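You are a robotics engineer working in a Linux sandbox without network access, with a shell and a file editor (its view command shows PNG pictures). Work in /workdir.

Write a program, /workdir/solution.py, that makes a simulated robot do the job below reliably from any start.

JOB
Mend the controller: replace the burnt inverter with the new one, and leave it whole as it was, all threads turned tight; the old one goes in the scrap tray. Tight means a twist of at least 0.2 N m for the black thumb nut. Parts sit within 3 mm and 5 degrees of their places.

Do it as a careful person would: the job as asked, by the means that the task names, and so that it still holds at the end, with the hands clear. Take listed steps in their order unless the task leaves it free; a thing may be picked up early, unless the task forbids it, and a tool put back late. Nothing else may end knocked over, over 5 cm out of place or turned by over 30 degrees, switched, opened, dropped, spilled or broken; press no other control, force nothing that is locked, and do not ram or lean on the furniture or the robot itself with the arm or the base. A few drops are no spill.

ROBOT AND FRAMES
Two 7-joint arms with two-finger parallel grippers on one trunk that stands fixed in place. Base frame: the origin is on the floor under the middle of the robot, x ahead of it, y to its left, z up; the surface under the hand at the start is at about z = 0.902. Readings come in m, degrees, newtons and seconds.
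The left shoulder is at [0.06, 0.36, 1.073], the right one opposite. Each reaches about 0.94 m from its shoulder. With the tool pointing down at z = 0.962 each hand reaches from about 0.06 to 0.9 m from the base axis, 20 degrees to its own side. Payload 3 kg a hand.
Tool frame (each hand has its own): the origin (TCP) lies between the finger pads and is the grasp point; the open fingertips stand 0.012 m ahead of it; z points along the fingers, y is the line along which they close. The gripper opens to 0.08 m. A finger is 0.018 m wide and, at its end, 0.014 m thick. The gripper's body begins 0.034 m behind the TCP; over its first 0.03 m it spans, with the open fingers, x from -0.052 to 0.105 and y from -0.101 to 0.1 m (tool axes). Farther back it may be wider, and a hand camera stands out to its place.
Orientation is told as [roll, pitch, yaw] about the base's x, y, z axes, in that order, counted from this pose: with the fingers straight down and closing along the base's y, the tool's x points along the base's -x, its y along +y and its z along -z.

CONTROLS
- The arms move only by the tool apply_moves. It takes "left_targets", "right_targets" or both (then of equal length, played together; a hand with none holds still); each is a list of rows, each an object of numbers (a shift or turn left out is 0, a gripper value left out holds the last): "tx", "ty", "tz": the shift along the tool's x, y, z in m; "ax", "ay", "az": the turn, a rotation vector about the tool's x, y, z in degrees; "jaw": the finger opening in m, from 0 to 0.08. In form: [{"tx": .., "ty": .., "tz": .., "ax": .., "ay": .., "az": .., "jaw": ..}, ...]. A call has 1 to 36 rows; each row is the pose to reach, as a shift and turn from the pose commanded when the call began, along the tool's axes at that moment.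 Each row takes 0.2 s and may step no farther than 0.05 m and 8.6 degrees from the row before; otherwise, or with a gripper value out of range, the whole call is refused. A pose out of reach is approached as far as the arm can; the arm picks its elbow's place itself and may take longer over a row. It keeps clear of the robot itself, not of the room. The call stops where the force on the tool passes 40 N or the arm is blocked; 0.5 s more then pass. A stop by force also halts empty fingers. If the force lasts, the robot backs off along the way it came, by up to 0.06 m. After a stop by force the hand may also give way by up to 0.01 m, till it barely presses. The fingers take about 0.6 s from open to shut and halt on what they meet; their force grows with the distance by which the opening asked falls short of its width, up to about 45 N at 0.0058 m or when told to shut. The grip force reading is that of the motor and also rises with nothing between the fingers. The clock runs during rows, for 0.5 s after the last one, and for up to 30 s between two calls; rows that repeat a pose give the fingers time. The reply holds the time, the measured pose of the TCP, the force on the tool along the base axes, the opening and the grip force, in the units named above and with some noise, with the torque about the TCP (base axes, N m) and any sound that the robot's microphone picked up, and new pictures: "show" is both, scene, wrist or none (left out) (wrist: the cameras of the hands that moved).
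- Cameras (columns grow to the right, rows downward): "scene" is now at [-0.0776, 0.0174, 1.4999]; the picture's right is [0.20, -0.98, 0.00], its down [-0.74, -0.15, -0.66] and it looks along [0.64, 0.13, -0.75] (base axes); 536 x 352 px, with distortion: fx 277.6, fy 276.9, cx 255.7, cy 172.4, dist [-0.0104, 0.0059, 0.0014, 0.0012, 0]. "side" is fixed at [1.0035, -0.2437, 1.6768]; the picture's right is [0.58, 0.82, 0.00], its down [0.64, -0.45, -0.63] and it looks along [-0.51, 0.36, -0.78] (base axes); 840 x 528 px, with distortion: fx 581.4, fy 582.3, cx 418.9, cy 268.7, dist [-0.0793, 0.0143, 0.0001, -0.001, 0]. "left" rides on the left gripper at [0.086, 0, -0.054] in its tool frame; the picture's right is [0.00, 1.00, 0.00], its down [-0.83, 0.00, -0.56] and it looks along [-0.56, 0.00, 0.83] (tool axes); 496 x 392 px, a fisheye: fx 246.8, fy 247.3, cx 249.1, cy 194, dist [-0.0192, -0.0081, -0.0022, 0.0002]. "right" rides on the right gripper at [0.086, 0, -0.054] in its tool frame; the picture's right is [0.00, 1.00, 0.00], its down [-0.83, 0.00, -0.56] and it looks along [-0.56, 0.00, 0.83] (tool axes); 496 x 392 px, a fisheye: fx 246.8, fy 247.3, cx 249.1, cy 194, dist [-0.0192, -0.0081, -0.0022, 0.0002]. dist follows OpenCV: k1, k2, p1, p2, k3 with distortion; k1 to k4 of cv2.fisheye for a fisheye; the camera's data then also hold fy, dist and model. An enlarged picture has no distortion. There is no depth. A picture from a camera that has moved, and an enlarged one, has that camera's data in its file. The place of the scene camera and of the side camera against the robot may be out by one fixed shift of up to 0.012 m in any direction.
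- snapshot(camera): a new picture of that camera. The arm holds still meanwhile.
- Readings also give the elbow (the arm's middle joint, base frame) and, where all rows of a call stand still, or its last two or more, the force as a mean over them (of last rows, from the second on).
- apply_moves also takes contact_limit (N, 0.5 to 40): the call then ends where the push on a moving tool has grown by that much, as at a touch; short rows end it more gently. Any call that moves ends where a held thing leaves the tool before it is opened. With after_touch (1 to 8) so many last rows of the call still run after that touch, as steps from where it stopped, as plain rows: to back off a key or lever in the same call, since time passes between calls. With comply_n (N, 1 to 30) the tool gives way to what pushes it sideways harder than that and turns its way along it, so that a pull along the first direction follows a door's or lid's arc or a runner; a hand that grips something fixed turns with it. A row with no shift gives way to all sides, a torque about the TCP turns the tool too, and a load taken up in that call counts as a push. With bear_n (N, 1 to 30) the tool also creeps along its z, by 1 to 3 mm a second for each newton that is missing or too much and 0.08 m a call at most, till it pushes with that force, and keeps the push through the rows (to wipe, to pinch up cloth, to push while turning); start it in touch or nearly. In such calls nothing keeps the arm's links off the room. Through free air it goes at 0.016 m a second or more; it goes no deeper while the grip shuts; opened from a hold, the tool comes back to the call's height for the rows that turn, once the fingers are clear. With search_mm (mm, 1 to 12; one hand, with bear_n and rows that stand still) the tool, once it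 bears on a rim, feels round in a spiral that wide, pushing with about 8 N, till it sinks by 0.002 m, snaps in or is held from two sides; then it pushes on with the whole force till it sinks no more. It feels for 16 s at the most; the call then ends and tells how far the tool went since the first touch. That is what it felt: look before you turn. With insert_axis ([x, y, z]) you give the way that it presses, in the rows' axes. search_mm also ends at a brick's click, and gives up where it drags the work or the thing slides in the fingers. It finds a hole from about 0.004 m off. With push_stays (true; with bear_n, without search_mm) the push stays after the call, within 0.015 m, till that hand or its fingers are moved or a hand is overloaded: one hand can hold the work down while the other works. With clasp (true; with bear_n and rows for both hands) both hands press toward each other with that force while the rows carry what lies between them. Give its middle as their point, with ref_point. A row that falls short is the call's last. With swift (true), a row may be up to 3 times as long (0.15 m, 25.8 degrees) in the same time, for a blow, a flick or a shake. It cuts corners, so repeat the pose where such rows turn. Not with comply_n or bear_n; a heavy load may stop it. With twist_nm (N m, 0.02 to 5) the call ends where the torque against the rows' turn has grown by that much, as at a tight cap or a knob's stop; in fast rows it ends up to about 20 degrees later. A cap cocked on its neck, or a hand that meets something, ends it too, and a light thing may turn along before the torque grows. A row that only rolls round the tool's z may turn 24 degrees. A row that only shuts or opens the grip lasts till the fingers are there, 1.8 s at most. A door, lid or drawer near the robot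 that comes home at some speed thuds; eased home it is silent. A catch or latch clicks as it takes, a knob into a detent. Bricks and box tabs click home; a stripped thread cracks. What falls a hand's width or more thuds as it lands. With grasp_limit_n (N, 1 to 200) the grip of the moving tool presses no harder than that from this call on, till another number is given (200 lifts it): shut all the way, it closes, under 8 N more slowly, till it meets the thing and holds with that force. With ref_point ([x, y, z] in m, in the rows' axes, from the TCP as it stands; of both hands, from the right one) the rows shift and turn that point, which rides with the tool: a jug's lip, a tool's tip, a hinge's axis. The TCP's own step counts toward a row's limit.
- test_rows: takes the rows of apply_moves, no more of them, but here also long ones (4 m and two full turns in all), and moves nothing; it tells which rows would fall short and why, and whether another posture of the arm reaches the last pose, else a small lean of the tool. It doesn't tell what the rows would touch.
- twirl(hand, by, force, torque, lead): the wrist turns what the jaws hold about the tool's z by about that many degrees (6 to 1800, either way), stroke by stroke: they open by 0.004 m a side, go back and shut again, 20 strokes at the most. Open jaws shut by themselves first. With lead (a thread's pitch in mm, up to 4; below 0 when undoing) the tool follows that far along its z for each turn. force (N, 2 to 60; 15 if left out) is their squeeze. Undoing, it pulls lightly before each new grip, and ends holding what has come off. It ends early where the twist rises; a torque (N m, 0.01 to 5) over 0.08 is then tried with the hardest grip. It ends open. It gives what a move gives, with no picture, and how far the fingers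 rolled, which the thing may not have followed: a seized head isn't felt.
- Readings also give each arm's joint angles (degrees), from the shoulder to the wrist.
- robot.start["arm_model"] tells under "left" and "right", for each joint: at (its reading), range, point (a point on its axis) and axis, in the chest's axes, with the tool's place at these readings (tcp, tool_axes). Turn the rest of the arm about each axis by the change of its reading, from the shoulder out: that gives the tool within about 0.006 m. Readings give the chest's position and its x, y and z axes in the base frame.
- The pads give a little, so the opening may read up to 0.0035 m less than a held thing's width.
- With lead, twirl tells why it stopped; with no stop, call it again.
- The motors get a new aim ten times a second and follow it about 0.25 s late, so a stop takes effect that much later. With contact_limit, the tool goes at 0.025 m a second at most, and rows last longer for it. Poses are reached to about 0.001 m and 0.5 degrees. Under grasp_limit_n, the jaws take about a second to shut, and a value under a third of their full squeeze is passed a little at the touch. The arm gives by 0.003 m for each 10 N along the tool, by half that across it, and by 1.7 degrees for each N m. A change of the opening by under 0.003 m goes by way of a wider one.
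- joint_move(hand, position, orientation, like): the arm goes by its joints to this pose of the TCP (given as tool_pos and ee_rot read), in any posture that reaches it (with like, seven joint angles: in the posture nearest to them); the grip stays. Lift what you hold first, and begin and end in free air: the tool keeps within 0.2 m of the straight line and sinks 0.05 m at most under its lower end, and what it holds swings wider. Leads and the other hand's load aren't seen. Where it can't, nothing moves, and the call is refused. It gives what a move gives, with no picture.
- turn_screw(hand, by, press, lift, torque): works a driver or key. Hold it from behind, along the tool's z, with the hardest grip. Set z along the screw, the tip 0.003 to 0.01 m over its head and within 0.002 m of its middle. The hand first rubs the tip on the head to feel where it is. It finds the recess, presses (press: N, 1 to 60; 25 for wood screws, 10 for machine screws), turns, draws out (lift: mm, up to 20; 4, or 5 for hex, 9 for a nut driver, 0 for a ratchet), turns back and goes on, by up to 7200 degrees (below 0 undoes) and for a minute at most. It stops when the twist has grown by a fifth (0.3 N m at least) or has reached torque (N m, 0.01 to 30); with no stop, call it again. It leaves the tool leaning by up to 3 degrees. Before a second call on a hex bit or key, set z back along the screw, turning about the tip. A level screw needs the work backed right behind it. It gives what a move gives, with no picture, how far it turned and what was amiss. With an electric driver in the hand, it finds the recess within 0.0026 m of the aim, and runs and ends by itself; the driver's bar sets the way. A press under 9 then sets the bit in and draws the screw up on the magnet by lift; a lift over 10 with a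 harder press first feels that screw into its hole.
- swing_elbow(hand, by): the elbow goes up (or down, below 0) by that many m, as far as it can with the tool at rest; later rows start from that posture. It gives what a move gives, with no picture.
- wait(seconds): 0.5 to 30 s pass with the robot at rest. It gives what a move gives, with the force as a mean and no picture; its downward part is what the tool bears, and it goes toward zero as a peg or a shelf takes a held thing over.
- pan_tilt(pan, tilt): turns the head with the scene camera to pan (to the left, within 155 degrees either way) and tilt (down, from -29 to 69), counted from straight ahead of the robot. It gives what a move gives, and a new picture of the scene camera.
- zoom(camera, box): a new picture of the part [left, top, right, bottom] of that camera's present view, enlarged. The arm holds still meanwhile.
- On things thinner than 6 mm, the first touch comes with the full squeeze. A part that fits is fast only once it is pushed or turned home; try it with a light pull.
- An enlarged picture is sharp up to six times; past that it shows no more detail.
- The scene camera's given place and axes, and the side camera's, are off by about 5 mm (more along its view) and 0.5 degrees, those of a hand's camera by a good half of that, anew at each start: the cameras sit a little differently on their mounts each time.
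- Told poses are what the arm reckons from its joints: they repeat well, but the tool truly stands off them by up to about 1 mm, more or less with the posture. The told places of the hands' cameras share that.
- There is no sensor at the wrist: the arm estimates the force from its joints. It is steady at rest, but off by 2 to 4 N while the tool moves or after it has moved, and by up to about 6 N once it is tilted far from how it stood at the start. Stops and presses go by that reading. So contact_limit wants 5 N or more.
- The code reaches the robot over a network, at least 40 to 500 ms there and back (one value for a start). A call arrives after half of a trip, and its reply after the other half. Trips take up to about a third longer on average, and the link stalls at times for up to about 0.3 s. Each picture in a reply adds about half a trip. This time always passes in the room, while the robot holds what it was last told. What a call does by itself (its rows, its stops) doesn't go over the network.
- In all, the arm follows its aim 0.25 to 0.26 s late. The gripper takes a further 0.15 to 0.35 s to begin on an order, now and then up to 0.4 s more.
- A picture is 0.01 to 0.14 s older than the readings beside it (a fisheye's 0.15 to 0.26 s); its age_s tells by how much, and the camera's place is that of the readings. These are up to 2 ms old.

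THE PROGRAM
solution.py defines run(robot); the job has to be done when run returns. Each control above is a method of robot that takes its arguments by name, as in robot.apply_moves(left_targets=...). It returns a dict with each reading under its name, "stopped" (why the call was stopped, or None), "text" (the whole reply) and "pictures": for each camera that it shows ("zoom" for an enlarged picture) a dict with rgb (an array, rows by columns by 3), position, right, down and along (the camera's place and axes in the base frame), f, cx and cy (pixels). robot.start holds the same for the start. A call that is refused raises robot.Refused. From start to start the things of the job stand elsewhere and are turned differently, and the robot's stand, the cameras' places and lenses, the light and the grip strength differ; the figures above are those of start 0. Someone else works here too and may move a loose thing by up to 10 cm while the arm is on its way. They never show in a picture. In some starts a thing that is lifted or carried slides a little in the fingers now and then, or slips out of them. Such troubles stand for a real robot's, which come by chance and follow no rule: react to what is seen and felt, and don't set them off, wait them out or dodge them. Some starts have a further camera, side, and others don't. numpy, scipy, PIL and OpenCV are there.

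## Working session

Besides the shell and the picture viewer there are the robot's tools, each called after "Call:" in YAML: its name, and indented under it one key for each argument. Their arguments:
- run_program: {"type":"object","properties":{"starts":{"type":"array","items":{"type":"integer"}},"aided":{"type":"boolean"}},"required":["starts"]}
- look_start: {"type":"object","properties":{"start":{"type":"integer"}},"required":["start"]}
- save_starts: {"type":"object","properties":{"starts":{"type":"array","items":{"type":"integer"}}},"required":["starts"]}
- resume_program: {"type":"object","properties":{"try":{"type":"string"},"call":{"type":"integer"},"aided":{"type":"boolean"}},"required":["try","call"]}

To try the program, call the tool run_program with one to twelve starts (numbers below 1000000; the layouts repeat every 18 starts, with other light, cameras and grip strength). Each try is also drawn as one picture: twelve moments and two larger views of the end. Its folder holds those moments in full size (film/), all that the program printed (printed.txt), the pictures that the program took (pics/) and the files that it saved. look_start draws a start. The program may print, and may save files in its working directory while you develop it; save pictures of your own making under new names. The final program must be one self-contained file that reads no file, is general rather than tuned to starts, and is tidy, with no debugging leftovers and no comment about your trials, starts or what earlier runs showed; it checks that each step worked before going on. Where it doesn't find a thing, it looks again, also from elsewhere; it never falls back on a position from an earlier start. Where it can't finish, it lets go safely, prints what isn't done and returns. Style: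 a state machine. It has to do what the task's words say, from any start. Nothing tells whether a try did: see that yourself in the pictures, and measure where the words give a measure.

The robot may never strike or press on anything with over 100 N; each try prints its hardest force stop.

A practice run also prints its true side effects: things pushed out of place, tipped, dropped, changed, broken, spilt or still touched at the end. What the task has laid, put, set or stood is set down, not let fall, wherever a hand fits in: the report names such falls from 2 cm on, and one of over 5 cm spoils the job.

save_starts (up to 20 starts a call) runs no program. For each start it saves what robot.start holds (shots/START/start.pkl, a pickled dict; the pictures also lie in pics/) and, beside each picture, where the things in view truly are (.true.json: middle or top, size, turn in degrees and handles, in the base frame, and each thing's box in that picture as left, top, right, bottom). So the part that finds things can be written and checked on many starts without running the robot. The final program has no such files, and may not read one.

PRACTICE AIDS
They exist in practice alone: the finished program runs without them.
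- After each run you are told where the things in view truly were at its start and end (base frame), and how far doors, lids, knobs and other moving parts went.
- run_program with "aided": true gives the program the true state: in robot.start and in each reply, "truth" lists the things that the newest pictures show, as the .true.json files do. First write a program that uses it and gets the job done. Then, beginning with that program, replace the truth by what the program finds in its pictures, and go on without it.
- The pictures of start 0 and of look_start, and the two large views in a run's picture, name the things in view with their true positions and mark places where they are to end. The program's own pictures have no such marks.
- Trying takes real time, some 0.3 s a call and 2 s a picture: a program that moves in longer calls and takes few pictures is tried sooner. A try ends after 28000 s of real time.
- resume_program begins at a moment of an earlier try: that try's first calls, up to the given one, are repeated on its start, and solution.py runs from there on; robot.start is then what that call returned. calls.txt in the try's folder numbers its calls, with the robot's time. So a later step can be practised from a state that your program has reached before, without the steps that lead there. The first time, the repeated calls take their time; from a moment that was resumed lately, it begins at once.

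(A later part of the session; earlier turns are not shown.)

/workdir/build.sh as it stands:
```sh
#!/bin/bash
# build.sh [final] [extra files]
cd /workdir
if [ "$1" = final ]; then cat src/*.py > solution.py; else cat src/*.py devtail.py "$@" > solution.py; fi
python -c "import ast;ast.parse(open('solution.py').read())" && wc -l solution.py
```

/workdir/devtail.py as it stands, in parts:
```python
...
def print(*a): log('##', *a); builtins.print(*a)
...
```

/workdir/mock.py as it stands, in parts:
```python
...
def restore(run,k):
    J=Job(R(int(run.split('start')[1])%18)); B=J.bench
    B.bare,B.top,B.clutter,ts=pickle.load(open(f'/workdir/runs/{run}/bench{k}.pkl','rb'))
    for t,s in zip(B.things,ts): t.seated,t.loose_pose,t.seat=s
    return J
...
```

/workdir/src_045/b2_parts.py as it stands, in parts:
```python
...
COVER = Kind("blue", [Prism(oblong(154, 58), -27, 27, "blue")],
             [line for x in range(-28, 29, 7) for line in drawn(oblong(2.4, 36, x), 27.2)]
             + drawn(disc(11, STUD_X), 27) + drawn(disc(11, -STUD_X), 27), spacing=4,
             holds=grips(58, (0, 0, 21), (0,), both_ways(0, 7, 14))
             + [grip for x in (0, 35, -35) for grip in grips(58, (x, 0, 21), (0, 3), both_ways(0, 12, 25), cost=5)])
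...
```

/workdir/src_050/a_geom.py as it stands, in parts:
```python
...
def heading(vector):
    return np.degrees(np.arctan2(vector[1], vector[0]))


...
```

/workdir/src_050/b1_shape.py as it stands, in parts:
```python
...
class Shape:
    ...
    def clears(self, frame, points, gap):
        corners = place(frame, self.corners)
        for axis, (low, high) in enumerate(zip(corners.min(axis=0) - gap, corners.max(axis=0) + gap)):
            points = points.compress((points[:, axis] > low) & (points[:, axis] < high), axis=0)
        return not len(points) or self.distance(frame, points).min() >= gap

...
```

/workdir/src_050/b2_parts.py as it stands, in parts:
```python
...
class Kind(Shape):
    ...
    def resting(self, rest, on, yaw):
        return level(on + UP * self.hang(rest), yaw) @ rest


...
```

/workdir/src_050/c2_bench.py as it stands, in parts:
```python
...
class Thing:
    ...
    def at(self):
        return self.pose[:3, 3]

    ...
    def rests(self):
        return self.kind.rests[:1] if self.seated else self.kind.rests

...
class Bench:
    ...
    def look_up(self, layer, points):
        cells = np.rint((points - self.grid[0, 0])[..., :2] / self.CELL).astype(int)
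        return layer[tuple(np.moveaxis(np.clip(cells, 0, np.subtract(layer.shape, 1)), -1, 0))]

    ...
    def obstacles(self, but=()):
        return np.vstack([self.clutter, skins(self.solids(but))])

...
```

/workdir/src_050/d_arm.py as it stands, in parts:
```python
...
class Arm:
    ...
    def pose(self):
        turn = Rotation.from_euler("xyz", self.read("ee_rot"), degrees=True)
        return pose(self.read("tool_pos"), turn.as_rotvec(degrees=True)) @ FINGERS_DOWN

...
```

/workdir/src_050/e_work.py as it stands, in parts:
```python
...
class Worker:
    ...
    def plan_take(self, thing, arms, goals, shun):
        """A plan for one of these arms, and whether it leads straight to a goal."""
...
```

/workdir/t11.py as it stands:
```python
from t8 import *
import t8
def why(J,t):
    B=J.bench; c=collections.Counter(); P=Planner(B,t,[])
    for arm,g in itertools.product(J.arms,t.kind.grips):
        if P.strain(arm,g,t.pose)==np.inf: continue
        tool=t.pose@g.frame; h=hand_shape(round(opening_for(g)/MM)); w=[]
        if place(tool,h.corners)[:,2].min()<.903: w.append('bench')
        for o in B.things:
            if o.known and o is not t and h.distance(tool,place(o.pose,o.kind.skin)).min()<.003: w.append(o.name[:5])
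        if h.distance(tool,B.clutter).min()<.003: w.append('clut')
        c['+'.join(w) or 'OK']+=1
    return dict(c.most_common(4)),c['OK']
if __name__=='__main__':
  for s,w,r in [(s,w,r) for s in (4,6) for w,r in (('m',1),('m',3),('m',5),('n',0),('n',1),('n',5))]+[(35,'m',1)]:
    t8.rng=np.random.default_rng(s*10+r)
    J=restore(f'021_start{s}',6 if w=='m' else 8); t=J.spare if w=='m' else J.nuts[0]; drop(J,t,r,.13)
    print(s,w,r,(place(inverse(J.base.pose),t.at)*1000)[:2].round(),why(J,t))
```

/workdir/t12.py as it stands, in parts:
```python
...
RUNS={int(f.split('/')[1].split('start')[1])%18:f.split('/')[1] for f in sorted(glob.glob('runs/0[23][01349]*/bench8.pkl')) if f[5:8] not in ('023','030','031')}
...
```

```bash
cd /workdir && cat src/b2_parts.py src/c2_bench.py; cat t26.py
```

```text
# ---------------------------------------------------------------- the parts and the hand

# A part that rights itself may be let go askew of its resting pose.
# In a blind grip the part hides its seat from the camera, so it can only be set down on the bench.
Grip = collections.namedtuple("Grip", "frame width cost askew blind", defaults=(0.0, np.eye(4), False))
CORNERS, FLATS = range(0, 360, 30), range(15, 360, 30)      # of a thumb nut
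UPRIGHT, UPSIDE_DOWN = [(0, 0, 0)], [(180, 0, 0)]
ON_SIDE = [(0, 90, 0), (0, -90, 0), (90, 0, 0), (-90, 0, 0)]
ON_RIM = [90 * level((0, 0, 0), yaw)[:3, 0] for yaw in FLATS[::3]]


def grips(width, aim, backs, leans, yaws=(0, 180), roll=0, asides=(0,), cost=0.0, askew=0, blind=False):
    """Tool poses on a part that aim at a point of it from some way back and aside (mm)."""
    point = pose(np.multiply(aim, MM), (roll, 0, 0))
    return [Grip(point @ tool_pose((0, 0, 0), yaw, lean) @ pose((aside * MM, 0, -back * MM)), width * MM,
                 cost + abs(lean) / 60 + abs(back - backs[0]) / 5,
                 pose(turn=askew * level((0, 0, 0), yaw)[:3, 1]), blind)
            for back, lean, yaw, aside in itertools.product(backs, leans, yaws, asides)]


def both_ways(*angles):
    return sorted({way * angle for angle in angles for way in (1, -1)}, key=abs)


class Kind(Shape):
    """A kind of thing: its shape, its telling colour, the ways it can lie and be gripped.

    Its flip, if it has one, turns it over so that it still looks much the same.
    """

    def __init__(self, colour, prisms, lines=(), spacing=2, rests=UPRIGHT, holds=(), likeness=0.25, flip=None):
        super().__init__(prisms, lines, spacing)
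        self.colour, self.grips, self.likeness, self.flip = colour, holds, likeness, flip
        self.rests = [pose(turn=turn) for turn in rests]
        self.radius = length(self.corners).max()

    def resting(self, rest, on, yaw):
        return level(on + UP * self.hang(rest), yaw) @ rest


def module_kind(body, top):
    faces = [5.16 * fin + face for fin in np.arange(-2.5, 3) for face in (-0.77, 0.77)] + [-17.45, 17.45]
    lines = [np.array([(x, y, 3), (x, y, 18)]) * MM for x in (-8, 8) for y in faces]
    lines += [np.array([(x, -17, 19.3), (x, 17, 19.3)]) * MM for x in (-8, 8)] + drawn(oblong(13, 34), 21)
    return Kind(body, [Prism(oblong(6.3, 28.1), -19.9, -12.2, "brown"),
                       Prism(oblong(4, 26), -21, -19.9, edges=False),
                       Prism(oblong(15.8, 37.5), -12.2, 1.5, body),
                       Prism(oblong(16, 37.6), 1.5, 20.9, top)], lines,
                rests=UPRIGHT + ON_SIDE + UPSIDE_DOWN,
                holds=grips(38, (0, 0, 11), (8, 12), range(-130, 131, 10))
                + grips(38, (0, 0, 3), (12, 15), both_ways(30, 40, 50, 60))
                + grips(38, (0, 0, -2), (12, 15), both_ways(120, 135, 150, 180), cost=1)
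                + grips(16, (0, 0, 6), (14, 18), range(-135, 136, 15), yaws=(90, -90), cost=3)
                + grips(16, (0, 0, 6), (14, 18), both_ways(0, 15, 90), (90, -90), asides=(10, -10), cost=4)
                + grips(42, (0, 0, 0), (12, 15), both_ways(45, 60, 75, 90, 105, 120, 135), roll=90, cost=3))


def cover_grips(end):
    """Yields the grips that have the camera toward one end of the cover; those at its other end turn it over."""
    yaws = (90 + 90 * end,)
    yield from grips(58, (0, 0, 21), (0,), both_ways(0, 7, 14), yaws)
    for x, lean in itertools.product((0, 35, -35), (0, 12, -12, 25)):
        yield from grips(58, (end * x, 0, 21), (0, 3), (lean,), yaws, cost=5, blind=lean - x > 15)
    for width, roll in ((58, 0), (54, 90), (58, 180), (54, 270)):
        yield from grips(width, (-end * 40, 0, 0), (30,), (35, 45, 55, 90), yaws, roll, cost=8, blind=True)


STUD_X, STUD_TOP, SOCKET_X = 60, 96, 20
SOCKETS = [pose(np.array([end * SOCKET_X, 0, 47]) * MM) for end in (1, -1)]
MODULE, BURNT = module_kind("green", None), module_kind("brown", "brown")
NUT = Kind("black", [Prism(disc(26, sides=12), -3, 7, "black", smooth=True),
                     Prism(disc(16), -7, -3, "black", smooth=True)],
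           drawn(disc(8.7), 7) + drawn(disc(8.7), -7), spacing=1.2,
           rests=UPRIGHT + ON_RIM + UPSIDE_DOWN, flip=pose(UP * 4 * MM, (180, 0, 0)),
           holds=grips(25, (0, 0, 0), (8,), both_ways(0, 15, 30, 45), CORNERS)
           + grips(25, (0, 0, 2), (7,), both_ways(0, 25), FLATS, asides=(5, -5), cost=2)
           + grips(25, (0, 0, 2), (8,), (-40,), FLATS[::3], cost=2, askew=15)
           + grips(25, (0, 0, 2), (8,), (-90, 90, -65, 115), FLATS[::3], cost=1)
           + grips(25, (0, 0, 2), (10,), (-90, 90, -65, 115, -115, 65), FLATS[::3], asides=(7, -7), cost=3)
           + grips(25, (0, 0, 1.4), (11,), (155,), FLATS[::3], askew=-15)
           + grips(25, (0, 0, 4), (11,), (180, 155, -155, 135, -135), CORNERS)
           + grips(14, (0, 0, 0), (8,), range(-165, 180, 30), roll=90, cost=4))
COVER = Kind("blue", [Prism(oblong(154, 58), -27, 27, "blue")],
             [line for x in range(-28, 29, 7) for line in drawn(oblong(2.4, 36, x), 27.2)]
             + drawn(disc(11, STUD_X), 27) + drawn(disc(11, -STUD_X), 27) + drawn(oblong(148, 52), -27),
             spacing=4, rests=UPRIGHT + ON_SIDE + UPSIDE_DOWN, flip=pose(turn=(180, 0, 0)),
             holds=[*cover_grips(1), *cover_grips(-1)])
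STUD = Kind("black", [Prism(disc(6), -2, 0, edges=False)], drawn(disc(6, sides=32), 0))
BASE = Kind("green", [Prism(oblong(170, 84), 0, 24, edges=False), Prism(oblong(100, 48), 24, 25.6, "green")]
            + [prism for end in (1, -1) for prism in (
                Prism(oblong(16, 40, end * SOCKET_X), 25.6, 35),
                Prism(disc(10, end * 41), 25.6, 41, edges=False),
                Prism(disc(8, end * STUD_X), 24, STUD_TOP, edges=False))],
            drawn(oblong(170, 84), 24)
            + [line for end in (1, -1) for line in drawn(disc(6, end * STUD_X), STUD_TOP)
               + drawn(oblong(8.6, 30.6, end * SOCKET_X), 35)], spacing=3,
            holds=[grip for end in (1, -1) for grip in grips(8, (end * STUD_X, 0, 70), (0,), (0,), CORNERS)])
TRAY = Kind("red", [Prism(oblong(120, 100), -17, -13, "red", edges=False)]
            + [Prism(wall, -13, 18, "red", edges=False) for end in (1, -1)
               for wall in (oblong(5, 110, x=end * 62.5), oblong(130, 5, y=end * 52.5))],
            drawn(oblong(130, 110), 18), spacing=4, likeness=0.15)
HOLDER = Kind("black", [Prism(oblong(60, 70), -7, 7, "black")], spacing=3)
FOREARM = Shape([Prism(oblong(320, 110, -105), -55, 130, edges=False)])


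@functools.lru_cache(maxsize=None)
def hand_shape(opening):
    """The gripper with its camera, in tool axes, for an opening in whole millimetres."""
    blocks = [(oblong(38, 204), -50, -34), (oblong(56, 210), -108, -50), (oblong(28, 36, -41), -84, -46),
              (oblong(44, 44, 96), -90, -46), (oblong(70, 30, 60), -105, -75),
              (disc(92), -260, -108), (oblong(50, 56, 0, 68), -150, -108)]
    for side in (1, -1):
        blocks += [(oblong(20, thick, 0, side * (opening / 2 + out)), low, high)
                   for thick, out, low, high in ((13, 6.5, -7, 11), (13, 13, -15, -7), (18, 20, -34, -15))]
    return Shape([Prism(*block, edges=False) for block in blocks])


def finger_shape(opening):
    """The edges of both fingertips that face the hand's camera."""
    lines = np.array([[(10.5, 8.1, -6.2), (10.4, 8.1, 7.0)], [(10.6, 12.8, -6.0), (10.6, 12.7, 7.2)],
                      [(9.8, 1.0, 9.0), (9.8, 12.5, 9.0)], [(9.9, 6.7, -6.7), (-7.2, 6.6, -6.8)],
                      [(-6.3, 1.0, -6.4), (-6.3, 6.0, -6.5)]]) * MM + (0, opening / 2, 0)
    return Shape(hand_shape(0).prisms[:1], [*lines, *lines * (1, -1, 1)], spacing=1)


# ---------------------------------------------------------------- the bench

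class Thing:
    """A thing lies loose or sits in a seat of its carrier. While held or lost, it has no known pose."""

    def __init__(self, name, kind, carrier=None, seat=None):
        self.name, self.kind, self.carrier, self.seat = name, kind, carrier, seat
        self.seated, self.loose_pose, self.last_poses = seat is not None, None, []

    @property
    def known(self):
        return self.carrier.known if self.seated else self.loose_pose is not None

    @property
    def home(self):
        return self.carrier.pose @ self.seat

    @property
    def pose(self):
        if not self.known:
            raise Trouble(f"the {self.name} is not to be seen")
        return self.home if self.seated else self.loose_pose

    @pose.setter
    def pose(self, frame):
        if self.seated:
            self.carrier.pose = frame @ inverse(self.seat)
        else:
            self.loose_pose = frame

    def forget(self):
        if self.known:
            self.last_poses = [self.pose]
            (self.carrier if self.seated else self).loose_pose = None

    @property
    def at(self):
        return self.pose[:3, 3]

    @property
    def upright(self):
        return self.pose[2, 2] > 0.7

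    @property
    def rests(self):
        return self.kind.rests[:1] if self.seated else self.kind.rests

    def resting(self, rest, on, yaw):
        return level(on, yaw) @ self.seat if self.seated else self.kind.resting(rest, on, yaw)

    def unseat(self):
        self.loose_pose, self.seated = self.pose, False


class Bench:
    """What is known of the bench: where the things are, where it is bare, and other clutter."""

    HEIGHT = 0.902
    CELL = 5 * MM

    def __init__(self, things):
        self.things = things
        x, y = np.mgrid[0.35:1.1:self.CELL, -0.6:0.6:self.CELL]
        self.grid = np.dstack([x, y, np.full_like(x, self.HEIGHT)])
        self.bare = self.top = np.zeros(x.shape, bool)
        self.clutter, self.failed_grasps = np.zeros((0, 3)), []

    def solids(self, but=()):
        return [(thing.kind, thing.pose) for thing in self.things if thing.known and thing not in but]

    def free_air(self, solids=()):
        """Hands and loads travel above this: clear of the studs, and of a cover that stands on its end."""
        tops = [frame[2, 3] + kind.hang(frame) for kind, frame in solids or self.solids() if kind is COVER]
        return max([self.HEIGHT + STUD_TOP * MM, *tops]) + 14 * MM

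    def look_up(self, layer, points):
        cells = np.rint((points - self.grid[0, 0])[..., :2] / self.CELL).astype(int)
        return layer[tuple(np.moveaxis(np.clip(cells, 0, np.subtract(layer.shape, 1)), -1, 0))]

    def mat_colour(self, view):
        """The commonest colour of the surface under a camera."""
        under = self.grid[length((self.grid - view.eye - view.frame[:3, 2] * 0.4)[..., :2]) < 0.2]
        colours = sample(view.rgb, view.project(under[view.shows(under, 5 * MM)]))
        tint = np.log(colours[:, 2] + 4) - np.log(colours[:, 0] + 4)
        low, high = np.percentile(tint, (45, 75))
        return np.median(colours[(tint >= low) & (tint <= high)], axis=0)

    def chart(self, views):
        """Maps the bare mat. Clutter is what stands before no mat and is no known thing."""
        shown = [view.shows(self.grid, 4 * MM) for view in views]
        mats = [seen & (sample(cv2.erode(view.colours["mat"], np.ones((3, 3))), view.project(self.grid)) > 0.5)
                for view, seen in zip(views, shown)]
        patches, _ = ndimage.label(ndimage.binary_opening(np.any(mats, axis=0), iterations=2))
        top = np.zeros(patches.shape, np.uint8)
        if patches.any():
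            largest = np.argwhere(patches == np.bincount(patches[patches > 0]).argmax())
            cv2.fillConvexPoly(top, cv2.convexHull(np.int32(largest[:, ::-1])), 1)
        self.top = top > 0
        self.bare = self.top & (ndimage.uniform_filter(np.float32(np.any(mats, axis=0)), 3) > 0.7)
        odd = []
        for view, seen, mat in zip(views, shown, mats):
            cells = seen & ~mat & ndimage.binary_erosion(self.top, iterations=3)
            for kind, frame in self.solids():
                cells[cells] = ~kind.hides(frame, view.eye, self.grid[cells], 10 * MM)
            odd.append(ndimage.binary_opening(cells, np.ones((2, 2))))
        clutter = []
        for rise in np.arange(5, 90, 10) * MM:
            points = self.grid[self.top] + UP * rise
            behind = [view.eye + (points - view.eye) / (1 - rise / (view.eye[2] - self.HEIGHT)) for view in views]
            empty = np.any([self.look_up(*pair) for pair in zip(mats, behind)], axis=0)
            votes, sights = (np.sum([self.look_up(*pair) for pair in zip(layers, behind)], axis=0)
                             for layers in (odd, shown))
            clutter.append(points[~empty & (votes > np.maximum(sights / 2, 1))])
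        self.clutter = np.vstack(clutter)

    def relief(self, but=()):
        """The grid's points, raised onto the known things."""
        points = self.grid.copy()
        for kind, frame in self.solids(but):
            skin = place(frame, kind.skin)
            cells = self.look_up(np.arange(self.top.size).reshape(self.top.shape), skin)
            np.maximum.at(points.reshape(-1, 3)[:, 2], cells, skin[:, 2])
        return points

    def sightings(self, thing, views, count):
        """The likeliest points for a thing to lie on, judged by patches of its colour and size."""
        ground = self.relief(but=[thing])
        points = ground + thing.resting(np.eye(4), 0 * UP, 0)[:3, 3] * 0.7
        size = 0.45 * thing.kind.radius / self.CELL
        votes, sights = 0, 0
        for view in views:
            seen = view.shows(points, 4 * MM) & self.top
            for kind, frame in self.solids(but=[thing]):
                seen[seen] = ~kind.hides(frame, view.eye, points[seen], 0)
            votes, sights = votes + seen * view.coloured(thing.kind.colour, points), sights + seen
        share = votes / np.maximum(sights, 2)
        merit = ndimage.gaussian_filter(share, size) - ndimage.gaussian_filter(share, 2.5 * size)
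        peaks = (merit == ndimage.maximum_filter(merit, int(2 * size) + 3)) & (merit > 0.03) & self.top
        return ground[peaks][np.argsort(-merit[peaks])[:count]]

    def admits(self, thing, frame):
        """Whether a thing could be at a pose without being inside another."""
        core = place(frame, 0.7 * thing.kind.skin)
        return all(np.mean(kind.distance(other, core) < 0) < 0.25 for kind, other in self.solids(but=[thing]))

    def failures_near(self, tool):
        return sum(apart(tool, failed) < 15 * MM and angle_between(tool, failed) < 20 for failed in self.failed_grasps)

    def obstacles(self, but=()):
        return np.vstack([self.clutter, skins(self.solids(but))])

    def free_places(self, thing, rests, arms, near, shun=(), spacing=0.0):
        """Yields, spot by spot and the best first, the poses in which a thing could be set down."""
        free = self.bare & (self.relief(but=[thing])[..., 2] <= self.HEIGHT)
        room, inland = (ndimage.distance_transform_edt(np.pad(layer, 1))[1:-1, 1:-1] * self.CELL
                        for layer in (free, self.top))
        away = np.min([np.ones(room.shape)] + [length((self.grid - point)[..., :2]) for point in shun], axis=0)
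        reach = np.min([length((self.grid - arm.shoulder)[..., :2]) for arm in arms], axis=0)
        wants = ((8, 0.055 - room), (4, 0.09 - inland), (5, 0.09 + thing.kind.radius - away), (5, reach - 0.66))
        cost = length((self.grid - near)[..., :2]) + sum(weight * np.maximum(0, lack) for weight, lack in wants)
        usable = ((reach < 0.8) & (room > 12 * MM + abs(thing.kind.corners).max(axis=0).min()))[::2, ::2]
        turns = [thing.kind.resting(rest, 0 * UP, yaw) for rest in rests for yaw in range(0, 360, 30)]
        outlines = np.array([place(turn, thing.kind.skin[::3]) for turn in turns])
        offered = np.zeros((0, 3))
        for margin, berth in np.array([(22, 50), (12, 55), (12, 0)]) * MM:
            space = np.minimum(room, away - berth)
            for spot in self.grid[::2, ::2][usable][np.argsort(cost[::2, ::2][usable])]:
                gaps = self.look_up(space, outlines + spot).min(axis=1)
                if gaps.max() >= margin and (length(offered - spot) >= spacing).all():
                    offered = np.vstack([offered, spot])
                    yield [shifted(turn, spot) for turn, gap in zip(turns, gaps) if gap >= margin]


from t12 import *
import sys
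def one(a):
    r,ri,seed=a
    J=restore(r,7); rng=np.random.default_rng(seed); c=J.cover; at=c.at.copy(); at[2]=.902
    for _ in range(200):
        F=COVER.resting(COVER.rests[ri],at+np.append(rng.normal(0,.04,2),0),heading(c.pose[:,0])+rng.normal(0,20))
        if COVER.clears(F,J.bench.obstacles(but=[c]),.003) and J.bench.look_up(J.bench.top,F[:3,3]): break
    c.pose=F
    return '%2d rest%d %s %s'%(int(r.split('start')[1])%18,ri,ps(F),chain2(J,c,lambda:[c.home]))
if __name__=='__main__':
  print([round(hand_shape(round(opening_for(g)/MM)).distance(g.frame,COVER.skin).min()*1000) for g in COVER.grips])
  jobs=[(RUNS[k],ri,k+ri) for k in sorted(RUNS) for ri in ((3,5) if k%2 else (4,1))]
  with Pool(2) as p:
    for l in p.imap(one,jobs): print(l,flush=True)
```

```bash
cd /workdir && cat src/d_arm.py
```

```text
# ---------------------------------------------------------------- the arms

FULL_GRIP = 200
PLAY = 13 * MM      # the fingers come and go this much wider than the thing
STILL = np.zeros(6)


def row(step, **jaw):
    return dict(zip(("tx", "ty", "tz", "ax", "ay", "az"), map(float, step)), **jaw)


def rolls(start, end):
    """Angles, a row apart, for a roll about the tool's axis."""
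    return np.linspace(start, end, int(np.ceil(abs(end - start) / 24)) + 1)[1:]


class Link:
    """The robot, with its latest readings."""

    def __init__(self, robot):
        self.robot, self.readings = robot, dict(robot.start)

    def call(self, control, **arguments):
        try:
            reply = getattr(self.robot, control)(**arguments)
        except self.robot.Refused as refusal:
            raise Trouble(f"{control} was refused: {refusal}") from refusal
        self.readings.update(reply)
        return reply


class Arm:
    UPPER, FORE = 0.327, 0.393      # from the elbow to the shoulder and to the wrist
    CRANK = np.radians(12)          # the forearm's axis passes outside the elbow
    STRETCH = 0.705        # shoulder to wrist, with the elbow still a little bent
    WRIST_BACK = 0.207     # the wrist lies this far behind the TCP ...
    WRIST_ASIDE = 0.088    # ... and this far off the tool's axis
    GAP = 0.19             # the least distance between the two arms' skeletons
    ROLL = 150             # usable roll to each side of the last joint's middle
    GIVE = np.array([0.15, 0.15, 0.3]) * MM      # for each newton, along the tool's axes

    def __init__(self, link, name, bench):
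        self.link, self.name, self.bench = link, name, bench
        self.side = 1 if name == "left" else -1
        model, picture = link.readings["arm_model"][name], link.readings["pictures"][name]
        self.shoulder = np.add(link.readings["chest position"], model["point"][0])
        self.roll_middle = np.mean(model["range"][6])
        self.parking = tool_pose((0.48, self.side * 0.36, Bench.HEIGHT + 0.32), -45 * self.side)
        self.lens = View(picture, inverse(self.pose) @ camera_frame(picture))
        self.mount, self.mount_match, self.mat = self.lens.frame, 0.0, None
        self.load = self.load_pose = self.load_width = None

    # readings

    def read(self, what):
        return np.array(self.link.readings[f"{self.name}_{what}"], float)

    @property
    def pose(self):
        turn = Rotation.from_euler("xyz", self.read("ee_rot"), degrees=True)
        return pose(self.read("tool_pos"), turn.as_rotvec(degrees=True)) @ FINGERS_DOWN

    @property
    def width(self):
        return float(self.read("width"))

    def solids(self, tool):
        """The hand and its load with the tool at a pose."""
        load = [(self.load.kind, tool @ self.load_pose)] if self.load else []
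        return [(hand_shape(round(self.width / MM)), tool), *load]

    def force(self):
        """The mean force at rest."""
        self.link.call("wait", seconds=0.8)
        return self.read("wrist_force")

    def twist(self, roll, sink=0.0):
        """Rolls the tool a little and reads the torque about the vertical."""
        self.play([row((0, 0, sink, 0, 0, roll))])
        return self.read("moment")[2]

    # reach

    def hub(self, tool):
        """From the shoulder to where the wrist joins the tool's axis."""
        return tool[:3, 3] - self.WRIST_BACK * tool[:3, 2] - self.shoulder

    def stretch(self, tool):
        hub = self.hub(tool)
        along = hub @ tool[:3, 2]
        return np.hypot(length(hub - along * tool[:3, 2]) - self.WRIST_ASIDE, along)

    def forearm(self, tool):
        """Where the forearm ends and where it points, with the elbow up."""
        hub, axis = self.hub(tool), tool[:3, 2]
        way = unit(hub * (1, 1, 0)) - 0.2 * UP
        for _ in range(2):
            wrist = hub - self.WRIST_ASIDE * unit(way - (way @ axis) * axis)
            span, line = length(wrist), unit(wrist)
            cosine = (span ** 2 + self.FORE ** 2 - self.UPPER ** 2) / (2 * span * self.FORE)
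            bend = self.CRANK + np.arccos(min(1, cosine))
            way = np.cos(bend) * line - np.sin(bend) * unit(UP - line[2] * line)
        return self.shoulder + wrist, way

    def skeleton(self, tool):
        """Points along the middle of the forearm and the wrist."""
        (wrist, way), hub = self.forearm(tool), self.shoulder + self.hub(tool)
        return np.vstack([np.linspace(wrist - self.FORE * way, wrist, 9), np.linspace(wrist, hub, 3),
                          np.linspace(hub - 0.04 * tool[:3, 2], hub + 0.06 * tool[:3, 2], 3)])

    def gap_to(self, other, tool):
        return distance.cdist(self.skeleton(tool), other.skeleton(other.pose)).min()

    def has_room(self, tool, opening, obstacles, beside=()):
        """Whether the hand and the forearm clear the bench, the obstacles, and the other hand's solids."""
        hand, (wrist, way) = hand_shape(round(opening / MM)), self.forearm(tool)
        inward, forearm = self.side * unit(np.cross(tool[:3, 2], way)), pose(wrist)
        forearm[:3, :3] = np.column_stack([way, np.cross(inward, way), inward])
        return (all(shape.bottom(frame) >= Bench.HEIGHT + gap / 3 and shape.clears(frame, obstacles, gap)
                    for shape, frame, gap in ((hand, tool, 3 * MM), (FOREARM, forearm, 12 * MM)))
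                and (not beside or hand.clears(tool, skins(beside), 12 * MM)))

    def roll(self, tool):
        """The tool's roll from the middle of its range, counted like a yaw."""
        return wrap(heading(-self.forearm(tool)[1] @ tool[:3, :3]) - self.side * self.roll_middle)

    def middle_yaw(self, at):
        return heading(at - self.shoulder) + self.side * self.roll_middle

    def viewpoint(self, centre, radius):
        """The easiest pose that has a ball straight ahead of the fingers."""
        tools = [tool_pose(centre, yaw, lean) @ pose((0, 0, -0.11 - radius))
                 for lean in both_ways(0, 15, 30, 45) for yaw in range(0, 360, 30)]
        return min(tools, key=self.strain)

    def raised(self, tool, hang=0.0, solids=()):
        """The pose straight above, where the hand and a load hanging so far under the TCP are free."""
        hang = max(hang, hand_shape(80).hang(tool))
        return shifted(tool, UP * max(0.0, self.bench.free_air(solids) + hang - tool[2, 3]))

    def strain(self, tool, hang=0.0, solids=()):
        """How awkward a pose is, together with the lift from it; infinite if it is out of reach."""
        lean = np.degrees(np.arccos(np.clip(-tool[2, 2], -1, 1)))
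        if lean > 65 or not 0.33 < (stretch := self.stretch(self.raised(tool, hang, solids))) < self.STRETCH:
            return np.inf
        roll, straight = abs(self.roll(tool)), self.forearm(tool)[1] @ tool[:3, 2]
        if roll > self.ROLL or straight > 0.93:
            return np.inf
        return lean / 40 + 15 * max(0.0, stretch - 0.65) + 0.6 * (roll / self.ROLL) ** 4 + 2 * max(0.0, straight - 0.7)

    # moves

    def play(self, rows, **options):
        """Plays rows and tells whether they ended at a touch."""
        stopped = self.link.call("apply_moves", **{f"{self.name}_targets": rows}, **options)["stopped"]
        if self.load and self.width < self.load_width - 6 * MM:
            name, self.load = self.load.name, None
            raise Trouble(f"the {name} slipped out of the fingers")
        if stopped and "contact_limit" not in options:
            raise Trouble(stopped)
        return bool(stopped)

    def jaws(self, width, force=FULL_GRIP):
        self.play([row(STILL, jaw=float(min(width, 0.08)))], grasp_limit_n=force)

    def path(self, goals, step):
        """Poses, a row apart, through the goals; the roll goes the way that the joint allows."""
        start = self.pose
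        roll = self.side * (self.read("joint angles")[6] - self.roll_middle)
        for goal in goals:
            (tilt0, yaw0), (tilt1, yaw1) = (tilt_and_yaw(end @ FINGERS_DOWN) for end in (start, goal))
            sweep = self.roll(goal) - roll + heading(self.hub(goal)) - heading(self.hub(start))
            sweep += wrap(yaw1 - yaw0 - sweep)
            if abs(wrap(sweep)) < 20 and apart(start, goal) < 0.03:
                sweep = wrap(sweep)
            else:
                roll = self.roll(goal)
            shift = goal[:3, 3] - start[:3, 3]
            count = int(max(length(shift) / step, np.hypot(sweep, length(tilt1 - tilt0)) / 6.5)) + 1
            for part in np.arange(1, count + 1) / count:
                yield (pose(start[:3, 3] + part * shift, tilt0 + part * (tilt1 - tilt0))
                       @ tool_pose((0, 0, 0), yaw0 + part * sweep))
            start = goal

    def move(self, *goals, step=0.03, touch=None):
        """Moves through the goals. With touch (N), tells whether the tool met something."""
        options = {"contact_limit": touch} if touch else {}
        todo = [*self.path(goals, step), goals[-1], goals[-1]]
        while todo:
            origin, rows = inverse(self.pose), []
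            while todo and len(rows) < 36 and angle_between(self.pose, todo[0]) < 175:
                change = origin @ todo.pop(0)
                rows.append(row([*change[:3, 3], *turn_of(change)]))
            if self.play(rows, **options):
                return True
        return False

    def settle(self, goal, within=0.4 * MM):
        for _ in range(3):
            if length((self.pose - goal)[:3, 3]) > within or angle_between(self.pose, goal) > 0.5:
                self.move(goal)

    def hang(self, tool):
        return tool[2, 3] - self.load.kind.bottom(tool @ self.load_pose) if self.load else 0.0

    def rise(self):
        goal = self.raised(self.pose, self.hang(self.pose))
        if goal[2, 3] - self.pose[2, 3] > 3 * MM:
            self.move(goal, step=0.012)

    def travel(self, tool):
        """Goes through the free air to the pose above this one."""
        self.rise()
        self.lift_elbow()
        goal = self.raised(tool, self.hang(tool))
        way = [self.raised(between, self.hang(between)) for between in self.path([goal], 0.028)]
        self.move(*way)
        if length((self.pose - goal)[:3, 3]) > 6 * MM or angle_between(self.pose, goal) > 4:
            raise Trouble(f"the {self.name} arm falls short of its goal")

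    def lower(self, *goals):
        if self.move(*goals, step=5 * MM, touch=7):
            raise Trouble(f"the {self.name} hand met something on its way down")

    def push_down(self, goal, within, newtons):
        """Pushes the load down to nearly a goal, rubbing it in a small circle where it catches."""
        for radius in (0.7 * MM, 1.3 * MM, None):
            self.move(shifted(goal, -UP * (2 * MM + newtons * self.GIVE[2])), step=1.5 * MM, touch=newtons)
            height = self.pose[2, 3] - goal[2, 3]
            if height < within or not radius:
                return height < within
            circle = around(shifted(goal, UP * (height - 1.5 * MM)), radius)
            self.move(*circle, *circle[1::-1], step=0.5 * MM)

    def press(self, newtons, unloaded):
        """Bears straight down on what the fingers hold; gives the shift that this took."""
        total = np.zeros(3)
        for _ in range(3):
            missing = newtons * UP - (self.force() - unloaded)
            if length(missing) < 3.5 or length(total) > 10 * MM:
                break
            shift = -self.GIVE * (missing @ self.pose[:3, :3])
            self.play([row([*shift * part, 0, 0, 0]) for part in (0.33, 0.67, 1)])
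            total += self.pose[:3, :3] @ shift
        return total

    def ease_off(self, shift):
        self.play([row([*-shift @ self.pose[:3, :3] * part, 0, 0, 0]) for part in (0.5, 1)])

    def seize(self, thing, grip):
        self.jaws(0)
        if abs(self.width + MM - grip.width) > 3 * MM:
            raise Trouble(f"the fingers did not close on the {thing.name}")
        self.load, self.load_pose, self.load_width = thing, inverse(grip.frame), self.width
        thing.unseat()
        thing.forget()

    def let_go(self, jostle=False):
        """Opens in two stages, so that the load settles between the fingers, and draws them out.

        Jostled between the fingers, a load drops off a ledge that it has caught on.
        """
        if self.load:
            self.load.pose, self.load = self.pose @ self.load_pose, None
        width = self.width
        self.jaws(width + (4 if jostle else 3.3) * MM)
        if jostle:
            self.play([row((0, 5 * MM * np.sin(phase), 0, 0, 0, 0)) for phase in np.linspace(0, 2 * np.pi, 25)])
        self.jaws(width + PLAY)
        back = self.pose @ pose((0, 0, -20 * MM))
        self.move(back, self.raised(back), step=0.012)

    def lift_elbow(self):
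        """Long rolls make the elbow sink to the side; the plans count on it being up."""
        sideways = unit(np.cross(self.forearm(self.pose)[0] - self.shoulder, UP))
        if abs((self.read("elbow") - self.shoulder) @ sideways) > 0.06:
            with contextlib.suppress(Trouble):
                self.link.call("swing_elbow", hand=self.name, by=0.2)

    def park(self):
        """Goes out of the other arm's way."""
        if apart(self.pose, self.parking) > 0.01:
            self.rise()
            self.move(self.parking, step=0.045)

    # the hand's camera

    def snapshot(self):
        picture = self.link.call("snapshot", camera=self.name)["pictures"][self.name]
        return View(picture, self.pose @ self.mount, self.solids(self.pose), self.mat)

    def enlarged(self, centre, radius):
        """An enlarged picture of a ball given in tool axes, or None if it is out of the picture."""
        pixel, size = self.lens.project(centre), self.lens.size
        if not self.lens.shows(centre):
            return None
        half = np.clip(self.lens.focal[0] * radius / length(centre - self.lens.eye), 35, 150)
        pixel = np.clip(pixel, half, size - half)
        box = [int(side) for side in (*pixel - half, *pixel + half)]
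        return self.link.call("zoom", camera=self.name, box=box)["pictures"]["zoom"]

    def zoom(self, centre, radius, blockers):
        """A list with an enlarged view of a ball, empty if that is out of the picture."""
        picture = self.enlarged(place(inverse(self.pose), centre), radius)
        blockers = self.solids(self.pose) + blockers
        return [View(picture, self.pose @ self.mount, blockers, self.mat)] if picture else []

    def calibrate(self):
        """Finds how the camera sits on the hand from where it sees the open fingertips."""
        if self.mount_match > 0.65:
            return
        tips = [np.array([0, side * (self.width / 2 + 7 * MM), 0]) for side in (1, -1)]
        views = [View(self.enlarged(tip, 20 * MM), self.lens.frame) for tip in tips]
        error, match = fit_edges(finger_shape(self.width), np.eye(4), views, (2.8, 2.8, 2.8, 0.12, 0.12, 0.12))
        if match > self.mount_match:
            self.mount, self.mount_match = inverse(error) @ self.lens.frame, match

    def measure_load(self, least_likeness):
        """Finds how the load sits in the fingers now; tells whether it was seen that well."""
        kind = self.load.kind
        picture = self.enlarged(np.array([max(0.0, kind.radius - 0.05), 0, 9 * MM]), kind.radius + 8 * MM)
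        views = [View(picture, self.mount, self.solids(np.eye(4))[:1], self.mat)]
        swing, sight = np.degrees(MM / kind.radius), unit((self.load_pose - self.mount)[:3, 3])
        end_on = abs(sight @ self.load_pose[:3, 2]) > 0.96       # seen so, a small swing cannot be measured
        spread = (2, 0.4, 2, 0.5, 0.3 if end_on else 1.5 * swing, 8 if kind is NUT else 0.5)
        small = [(0, 0, 0), (0, 5, 0), (4, 2, 0), (-4, 2, 0)] + ([] if end_on else [(0, 2, 5), (0, 2, -5)])
        large = itertools.product(both_ways(0, 5, 10), (0, 5, 10, 15), both_ways(0, 7))
        frame, alike = self.load_pose, 0.0
        for slides in (small, large):
            guesses = [pose((x * MM, 0, z * MM), (0, turn * swing, 0)) @ self.load_pose for x, z, turn in slides]
            if alike < PLAIN and (fit := best_fit(kind, guesses, views, spread))[1] > 1.15 * alike:
                frame, alike = fit
        if alike >= least_likeness:
            self.load_pose = frame
        return alike >= least_likeness
```

```bash
cd /workdir && export OMP_NUM_THREADS=1 && ./build.sh && time timeout 550 python t26.py
```

```text
1916 solution.py
[6, 6, 6, 6, 6, 6, 6, 6, 6, 6, 6, 6, 6, 6, 6, 6, 6, 6, 6, 6, 6, 6, 6, 6, 6, 6, 6, 6, 6, 6, 6, 6, 6, 6, 6, 6, 6, 6, 6, 6, 6, 6, 6, 6, 6, 7, 7, 7, 7, 7, 7, 7, 7, 7, 7, 7, 7, 7, 7, 7, 7, 7, 7, 7, 7, 7, 7, 7, 7, 7, 7, 7, 7, 7, 7, 7, 7, 7, 6, 6, 6, 7, 6, 6, 6, 7, 6, 6, 6, 6]
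 0 rest4 (866.0 -255.6 931.0 y60.0 t90.0) r w54 35>55 t90 | r w58 0>0 t90 | l w58 45>45 t0 | r w58 14>14 t0  4s
 0 rest1 (853.4 -157.1 979.0 y66.7 t90.0) r w58 45>45 t90 | l w58 45>45 t0 | r w58 14>14 t0  3s
 1 rest3 (702.4 283.2 931.0 y-146.7 t90.0) l w54 35>55 t90 | r w58 55>35 t0 | r w58 0>0 t0  2s
 1 rest5 (722.9 330.7 929.0 y-152.9 t0.0) l w58 45>45 t90 | r w58 35>55 t0 | l w58 0>0 t0  2s
 2 rest4 (584.3 -219.8 931.0 y117.0 t90.0) r w54 55>35 t90 | l w58 65>25 t0 | l w58 0>0 t0  2s
 2 rest1 (567.1 -278.5 979.0 y85.7 t90.0) l w58 65>25 t0 | l w58 0>0 t0  1s
 3 rest3 (832.6 -103.1 931.0 y128.6 t90.0) - | shift[13.  8.] | r w54 45>45 t90 | r w58 35>55 t0 | l w58 0>0 t0  4s
 3 rest5 (772.3 -74.5 929.0 y169.2 t0.0) shift[ 0. 25.] | r w58 35>55 t90 | l w58 65>25 t0 | l w58 0>0 t0  3s
 4 rest4 (520.5 -53.7 931.0 y62.7 t90.0) l w54 35>55 t90 | l w58 65>25 t0 | r w58 0>0 t0  4s
 4 rest1 (558.0 -53.2 979.0 y85.0 t90.0) l w58 65>25 t0 | r w58 0>0 t0  1s
 5 rest3 (561.1 -243.0 931.0 y153.1 t90.0) r w54 35>55 t90 | r w54 0>0 t90 | r w58 65>25 t0 | r w58 0>0 t0  8s
 5 rest5 (586.5 -218.5 929.0 y164.7 t0.0) l w58 35>55 t90 | r w58 65>25 t0 | r w58 0>0 t0  3s
 6 rest4 (546.3 261.9 931.0 y74.3 t90.0) l w54 35>55 t90 | l w58 65>25 t0 | l w58 0>0 t0  4s
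 6 rest1 (590.4 302.9 979.0 y84.5 t90.0) l w58 65>25 t0 | l w58 0>0 t0  1s
 7 rest3 (575.8 -9.6 931.0 y74.3 t90.0) l w54 35>55 t90 | r w58 65>25 t0 | r w58 14>14 t0  5s
 7 rest5 (619.7 61.3 929.0 y104.8 t0.0) r w58 35>55 t90 | l w58 65>25 t0 | r w58 14>14 t0  4s
 8 rest4 (659.3 -260.2 931.0 y160.1 t90.0) r w54 45>45 t90 | r w58 45>45 t0 | l w58 0>0 t0  3s
 8 rest1 (587.2 -249.6 979.0 y117.0 t90.0) r w54 0>0 t90 | r w58 45>45 t0 | l w58 0>0 t0  3s
 9 rest3 (640.0 -318.7 931.0 y104.6 t90.0) l w54 55>35 t90 | l w58 45>45 t0 | r w58 0>0 t0  4s
 9 rest5 (641.6 -340.0 929.0 y110.2 t0.0) r w58 35>55 t90 | l w58 65>25 t0 | r w58 0>0 t0  4s
10 rest4 (601.2 360.3 931.0 y110.5 t90.0) l w54 35>55 t90 | l w58 65>25 t0 | l w58 0>0 t0  3s
10 rest1 (601.2 394.2 979.0 y114.5 t90.0) l w58 55>35 t0 | l w58 0>0 t0  1s
11 rest3 (591.9 -209.7 931.0 y110.4 t90.0) r w54 45>45 t90 | r w58 55>35 t0 | r w58 0>0 t0  3s
11 rest5 (566.8 -204.9 929.0 y110.8 t0.0) r w58 35>55 t90 | l w58 55>35 t0 | r w58 0>0 t0  3s
12 rest4 (632.4 -245.0 931.0 y121.6 t90.0) r w54 55>35 t90 | r w58 65>25 t0 | l w58 0>0 t0  4s
12 rest1 (600.8 -201.6 979.0 y164.2 t90.0) l w58 55>35 t0 | l w58 0>0 t0  1s
13 rest3 (666.4 -185.5 931.0 y110.9 t90.0) r w54 45>45 t90 | r w54 0>0 t90 | r w54 0>0 t90 | r w54 0>0 t90 | r w54 0>0 t90 | r w54 0>0 t90 | r w54 0>0 t90 | r w54 0>0 t90 | FAIL  11s
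13 rest5 (675.9 -187.9 929.0 y122.3 t0.0) r w58 45>45 t90 | l w58 55>35 t0 | l w58 0>0 t0  2s
14 rest4 (612.6 85.4 931.0 y103.3 t90.0) r w54 55>35 t90 | r w58 65>25 t0 | l w58 7>7 t0  4s
14 rest1 (572.7 93.1 979.0 y97.7 t90.0) l w58 55>35 t0 | l w58 0>0 t0  1s
15 rest3 (546.3 -80.2 931.0 y107.9 t90.0) r w54 35>55 t90 | r w58 65>25 t0 | l w58 0>0 t0  4s
15 rest5 (576.2 -112.6 929.0 y117.4 t0.0) r w58 35>55 t90 | l w58 65>25 t0 | l w58 0>0 t0  4s
16 rest4 (576.0 -81.9 931.0 y118.0 t90.0) r w54 35>35 t90 | r w54 45>45 t90 | r w58 65>25 t0 | l w58 0>0 t0  7s
16 rest1 (540.0 -205.8 979.0 y90.4 t90.0) l w58 65>25 t0 | l w58 0>0 t0  1s
17 rest3 (576.1 -161.5 931.0 y117.9 t90.0) r w54 45>45 t90 | r w58 65>25 t0 | r w58 0>0 t0  3s
17 rest5 (534.6 -257.9 929.0 y64.0 t0.0) l w58 35>55 t90 | r w58 65>25 t0 | r w58 0>0 t0  3s
real	1m1.674s
user	1m59.711s
sys	0m0.212s
```

```bash
cd /workdir && export OMP_NUM_THREADS=1 && cat t12.py | head -60; cat > t32.py <<'E'
from t12 import *
k=13; r=RUNS[k]; ri=3; seed=k+ri
J=restore(r,7); rng=np.random.default_rng(seed); c=J.cover; at=c.at.copy(); at[2]=.902
for _ in range(200):
    F=COVER.resting(COVER.rests[ri],at+np.append(rng.normal(0,.04,2),0),heading(c.pose[:,0])+rng.normal(0,20))
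    if COVER.clears(F,J.bench.obstacles(but=[c]),.003) and J.bench.look_up(J.bench.top,F[:3,3]): break
c.pose=F
for i in range(5):
    plan,direct=J.plan_take(c,J.arms,[c.home],())
    print(ps(c.pose),np.round(c.pose[:3,2],2),'any:',plan.arm.name,plan.grip.width,ps(plan.goal),np.round(plan.goal[:3,2],2),direct, round(plan.cost,2))
    plan,direct=J.plan_take(c,[plan.arm],[c.home],())
    print('    one:',plan.arm.name,plan.grip.width,ps(plan.goal),np.round(plan.goal[:3,2],2),direct, round(plan.cost,2))
    c.pose=plan.goal
E
python t32.py
```

```text
from t11 import *
from multiprocessing import Pool
def chain2(J,t,goals):
    out=[]; t0=time.time()
    def sh(goal): out.append('shift%s'%((goal-J.base.pose)[:2,3]*1000).round()); J.base.pose=goal
    J.shift_controller=sh
    def rl(c,goals=(),shun=()):
        p,_=J.plan_take(c,J.arms,goals,shun); out.append('cover%s'%((p.goal-c.pose)[:2,3]*1000).round()); c.pose=p.goal
    J.relocate=rl
    for k in range(8):
        p,d=J.plan_take(t,J.arms,goals(),())
        if not p:
            n=len(out); J.make_room(t)
            if len(out)==n: out.append('-')
            continue
        L=lambda F:np.degrees(np.arccos(-(F@p.grip.frame)[2,2]))
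        out.append('%s w%.0f %.0f>%.0f t%.0f'%(p.arm.name[0],p.grip.width*1000,L(t.pose),L(p.goal),np.degrees(np.arccos(np.clip(p.goal[2,2],-1,1)))))
        if d: break
        t.pose=p.goal@inverse(p.grip.askew)
    else: out.append('FAIL')
    return ' | '.join(out)+'  %.0fs'%(time.time()-t0)
def one(r):
    J=restore(r,6); o=[]
    for f in (np.eye(4),HALF_TURN):
        J=restore(r,6); J.spare.pose=J.spare.pose@f; o.append(chain2(J,J.spare,lambda:[J.spare.home]))
    return '%2d %s'%(int(r.split('start')[1])%18,'  //  '.join(o))
RUNS={int(f.split('/')[1].split('start')[1])%18:f.split('/')[1] for f in sorted(glob.glob('runs/0[23][01349]*/bench8.pkl')) if f[5:8] not in ('023','030','031')}
if __name__=='__main__':
  with Pool(2) as p:
    for l in p.imap(one,[RUNS[k] for k in sorted(RUNS)]): print(l,flush=True)
(666.4 -185.5 931.0 y110.9 t90.0) [0.93 0.36 0.  ] any: right 0.054 (690.0 -160.0 979.0 y180.0 t90.0) [ 1. -0.  0.] False 11.33
    one: right 0.054 (690.0 -160.0 979.0 y180.0 t90.0) [ 1. -0.  0.] False 11.33
(690.0 -160.0 979.0 y180.0 t90.0) [ 1. -0.  0.] any: right 0.054 (690.0 -160.0 979.0 y180.0 t90.0) [ 1. -0.  0.] False 10.16
    one: right 0.054 (690.0 -160.0 979.0 y180.0 t90.0) [ 1. -0.  0.] False 10.16
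(690.0 -160.0 979.0 y180.0 t90.0) [ 1. -0.  0.] any: right 0.054 (690.0 -160.0 979.0 y180.0 t90.0) [ 1. -0.  0.] False 10.16
    one: right 0.054 (690.0 -160.0 979.0 y180.0 t90.0) [ 1. -0.  0.] False 10.16
(690.0 -160.0 979.0 y180.0 t90.0) [ 1. -0.  0.] any: right 0.054 (690.0 -160.0 979.0 y180.0 t90.0) [ 1. -0.  0.] False 10.16
    one: right 0.054 (690.0 -160.0 979.0 y180.0 t90.0) [ 1. -0.  0.] False 10.16
(690.0 -160.0 979.0 y180.0 t90.0) [ 1. -0.  0.] any: right 0.054 (690.0 -160.0 979.0 y180.0 t90.0) [ 1. -0.  0.] False 10.16
    one: right 0.054 (690.0 -160.0 979.0 y180.0 t90.0) [ 1. -0.  0.] False 10.16
```

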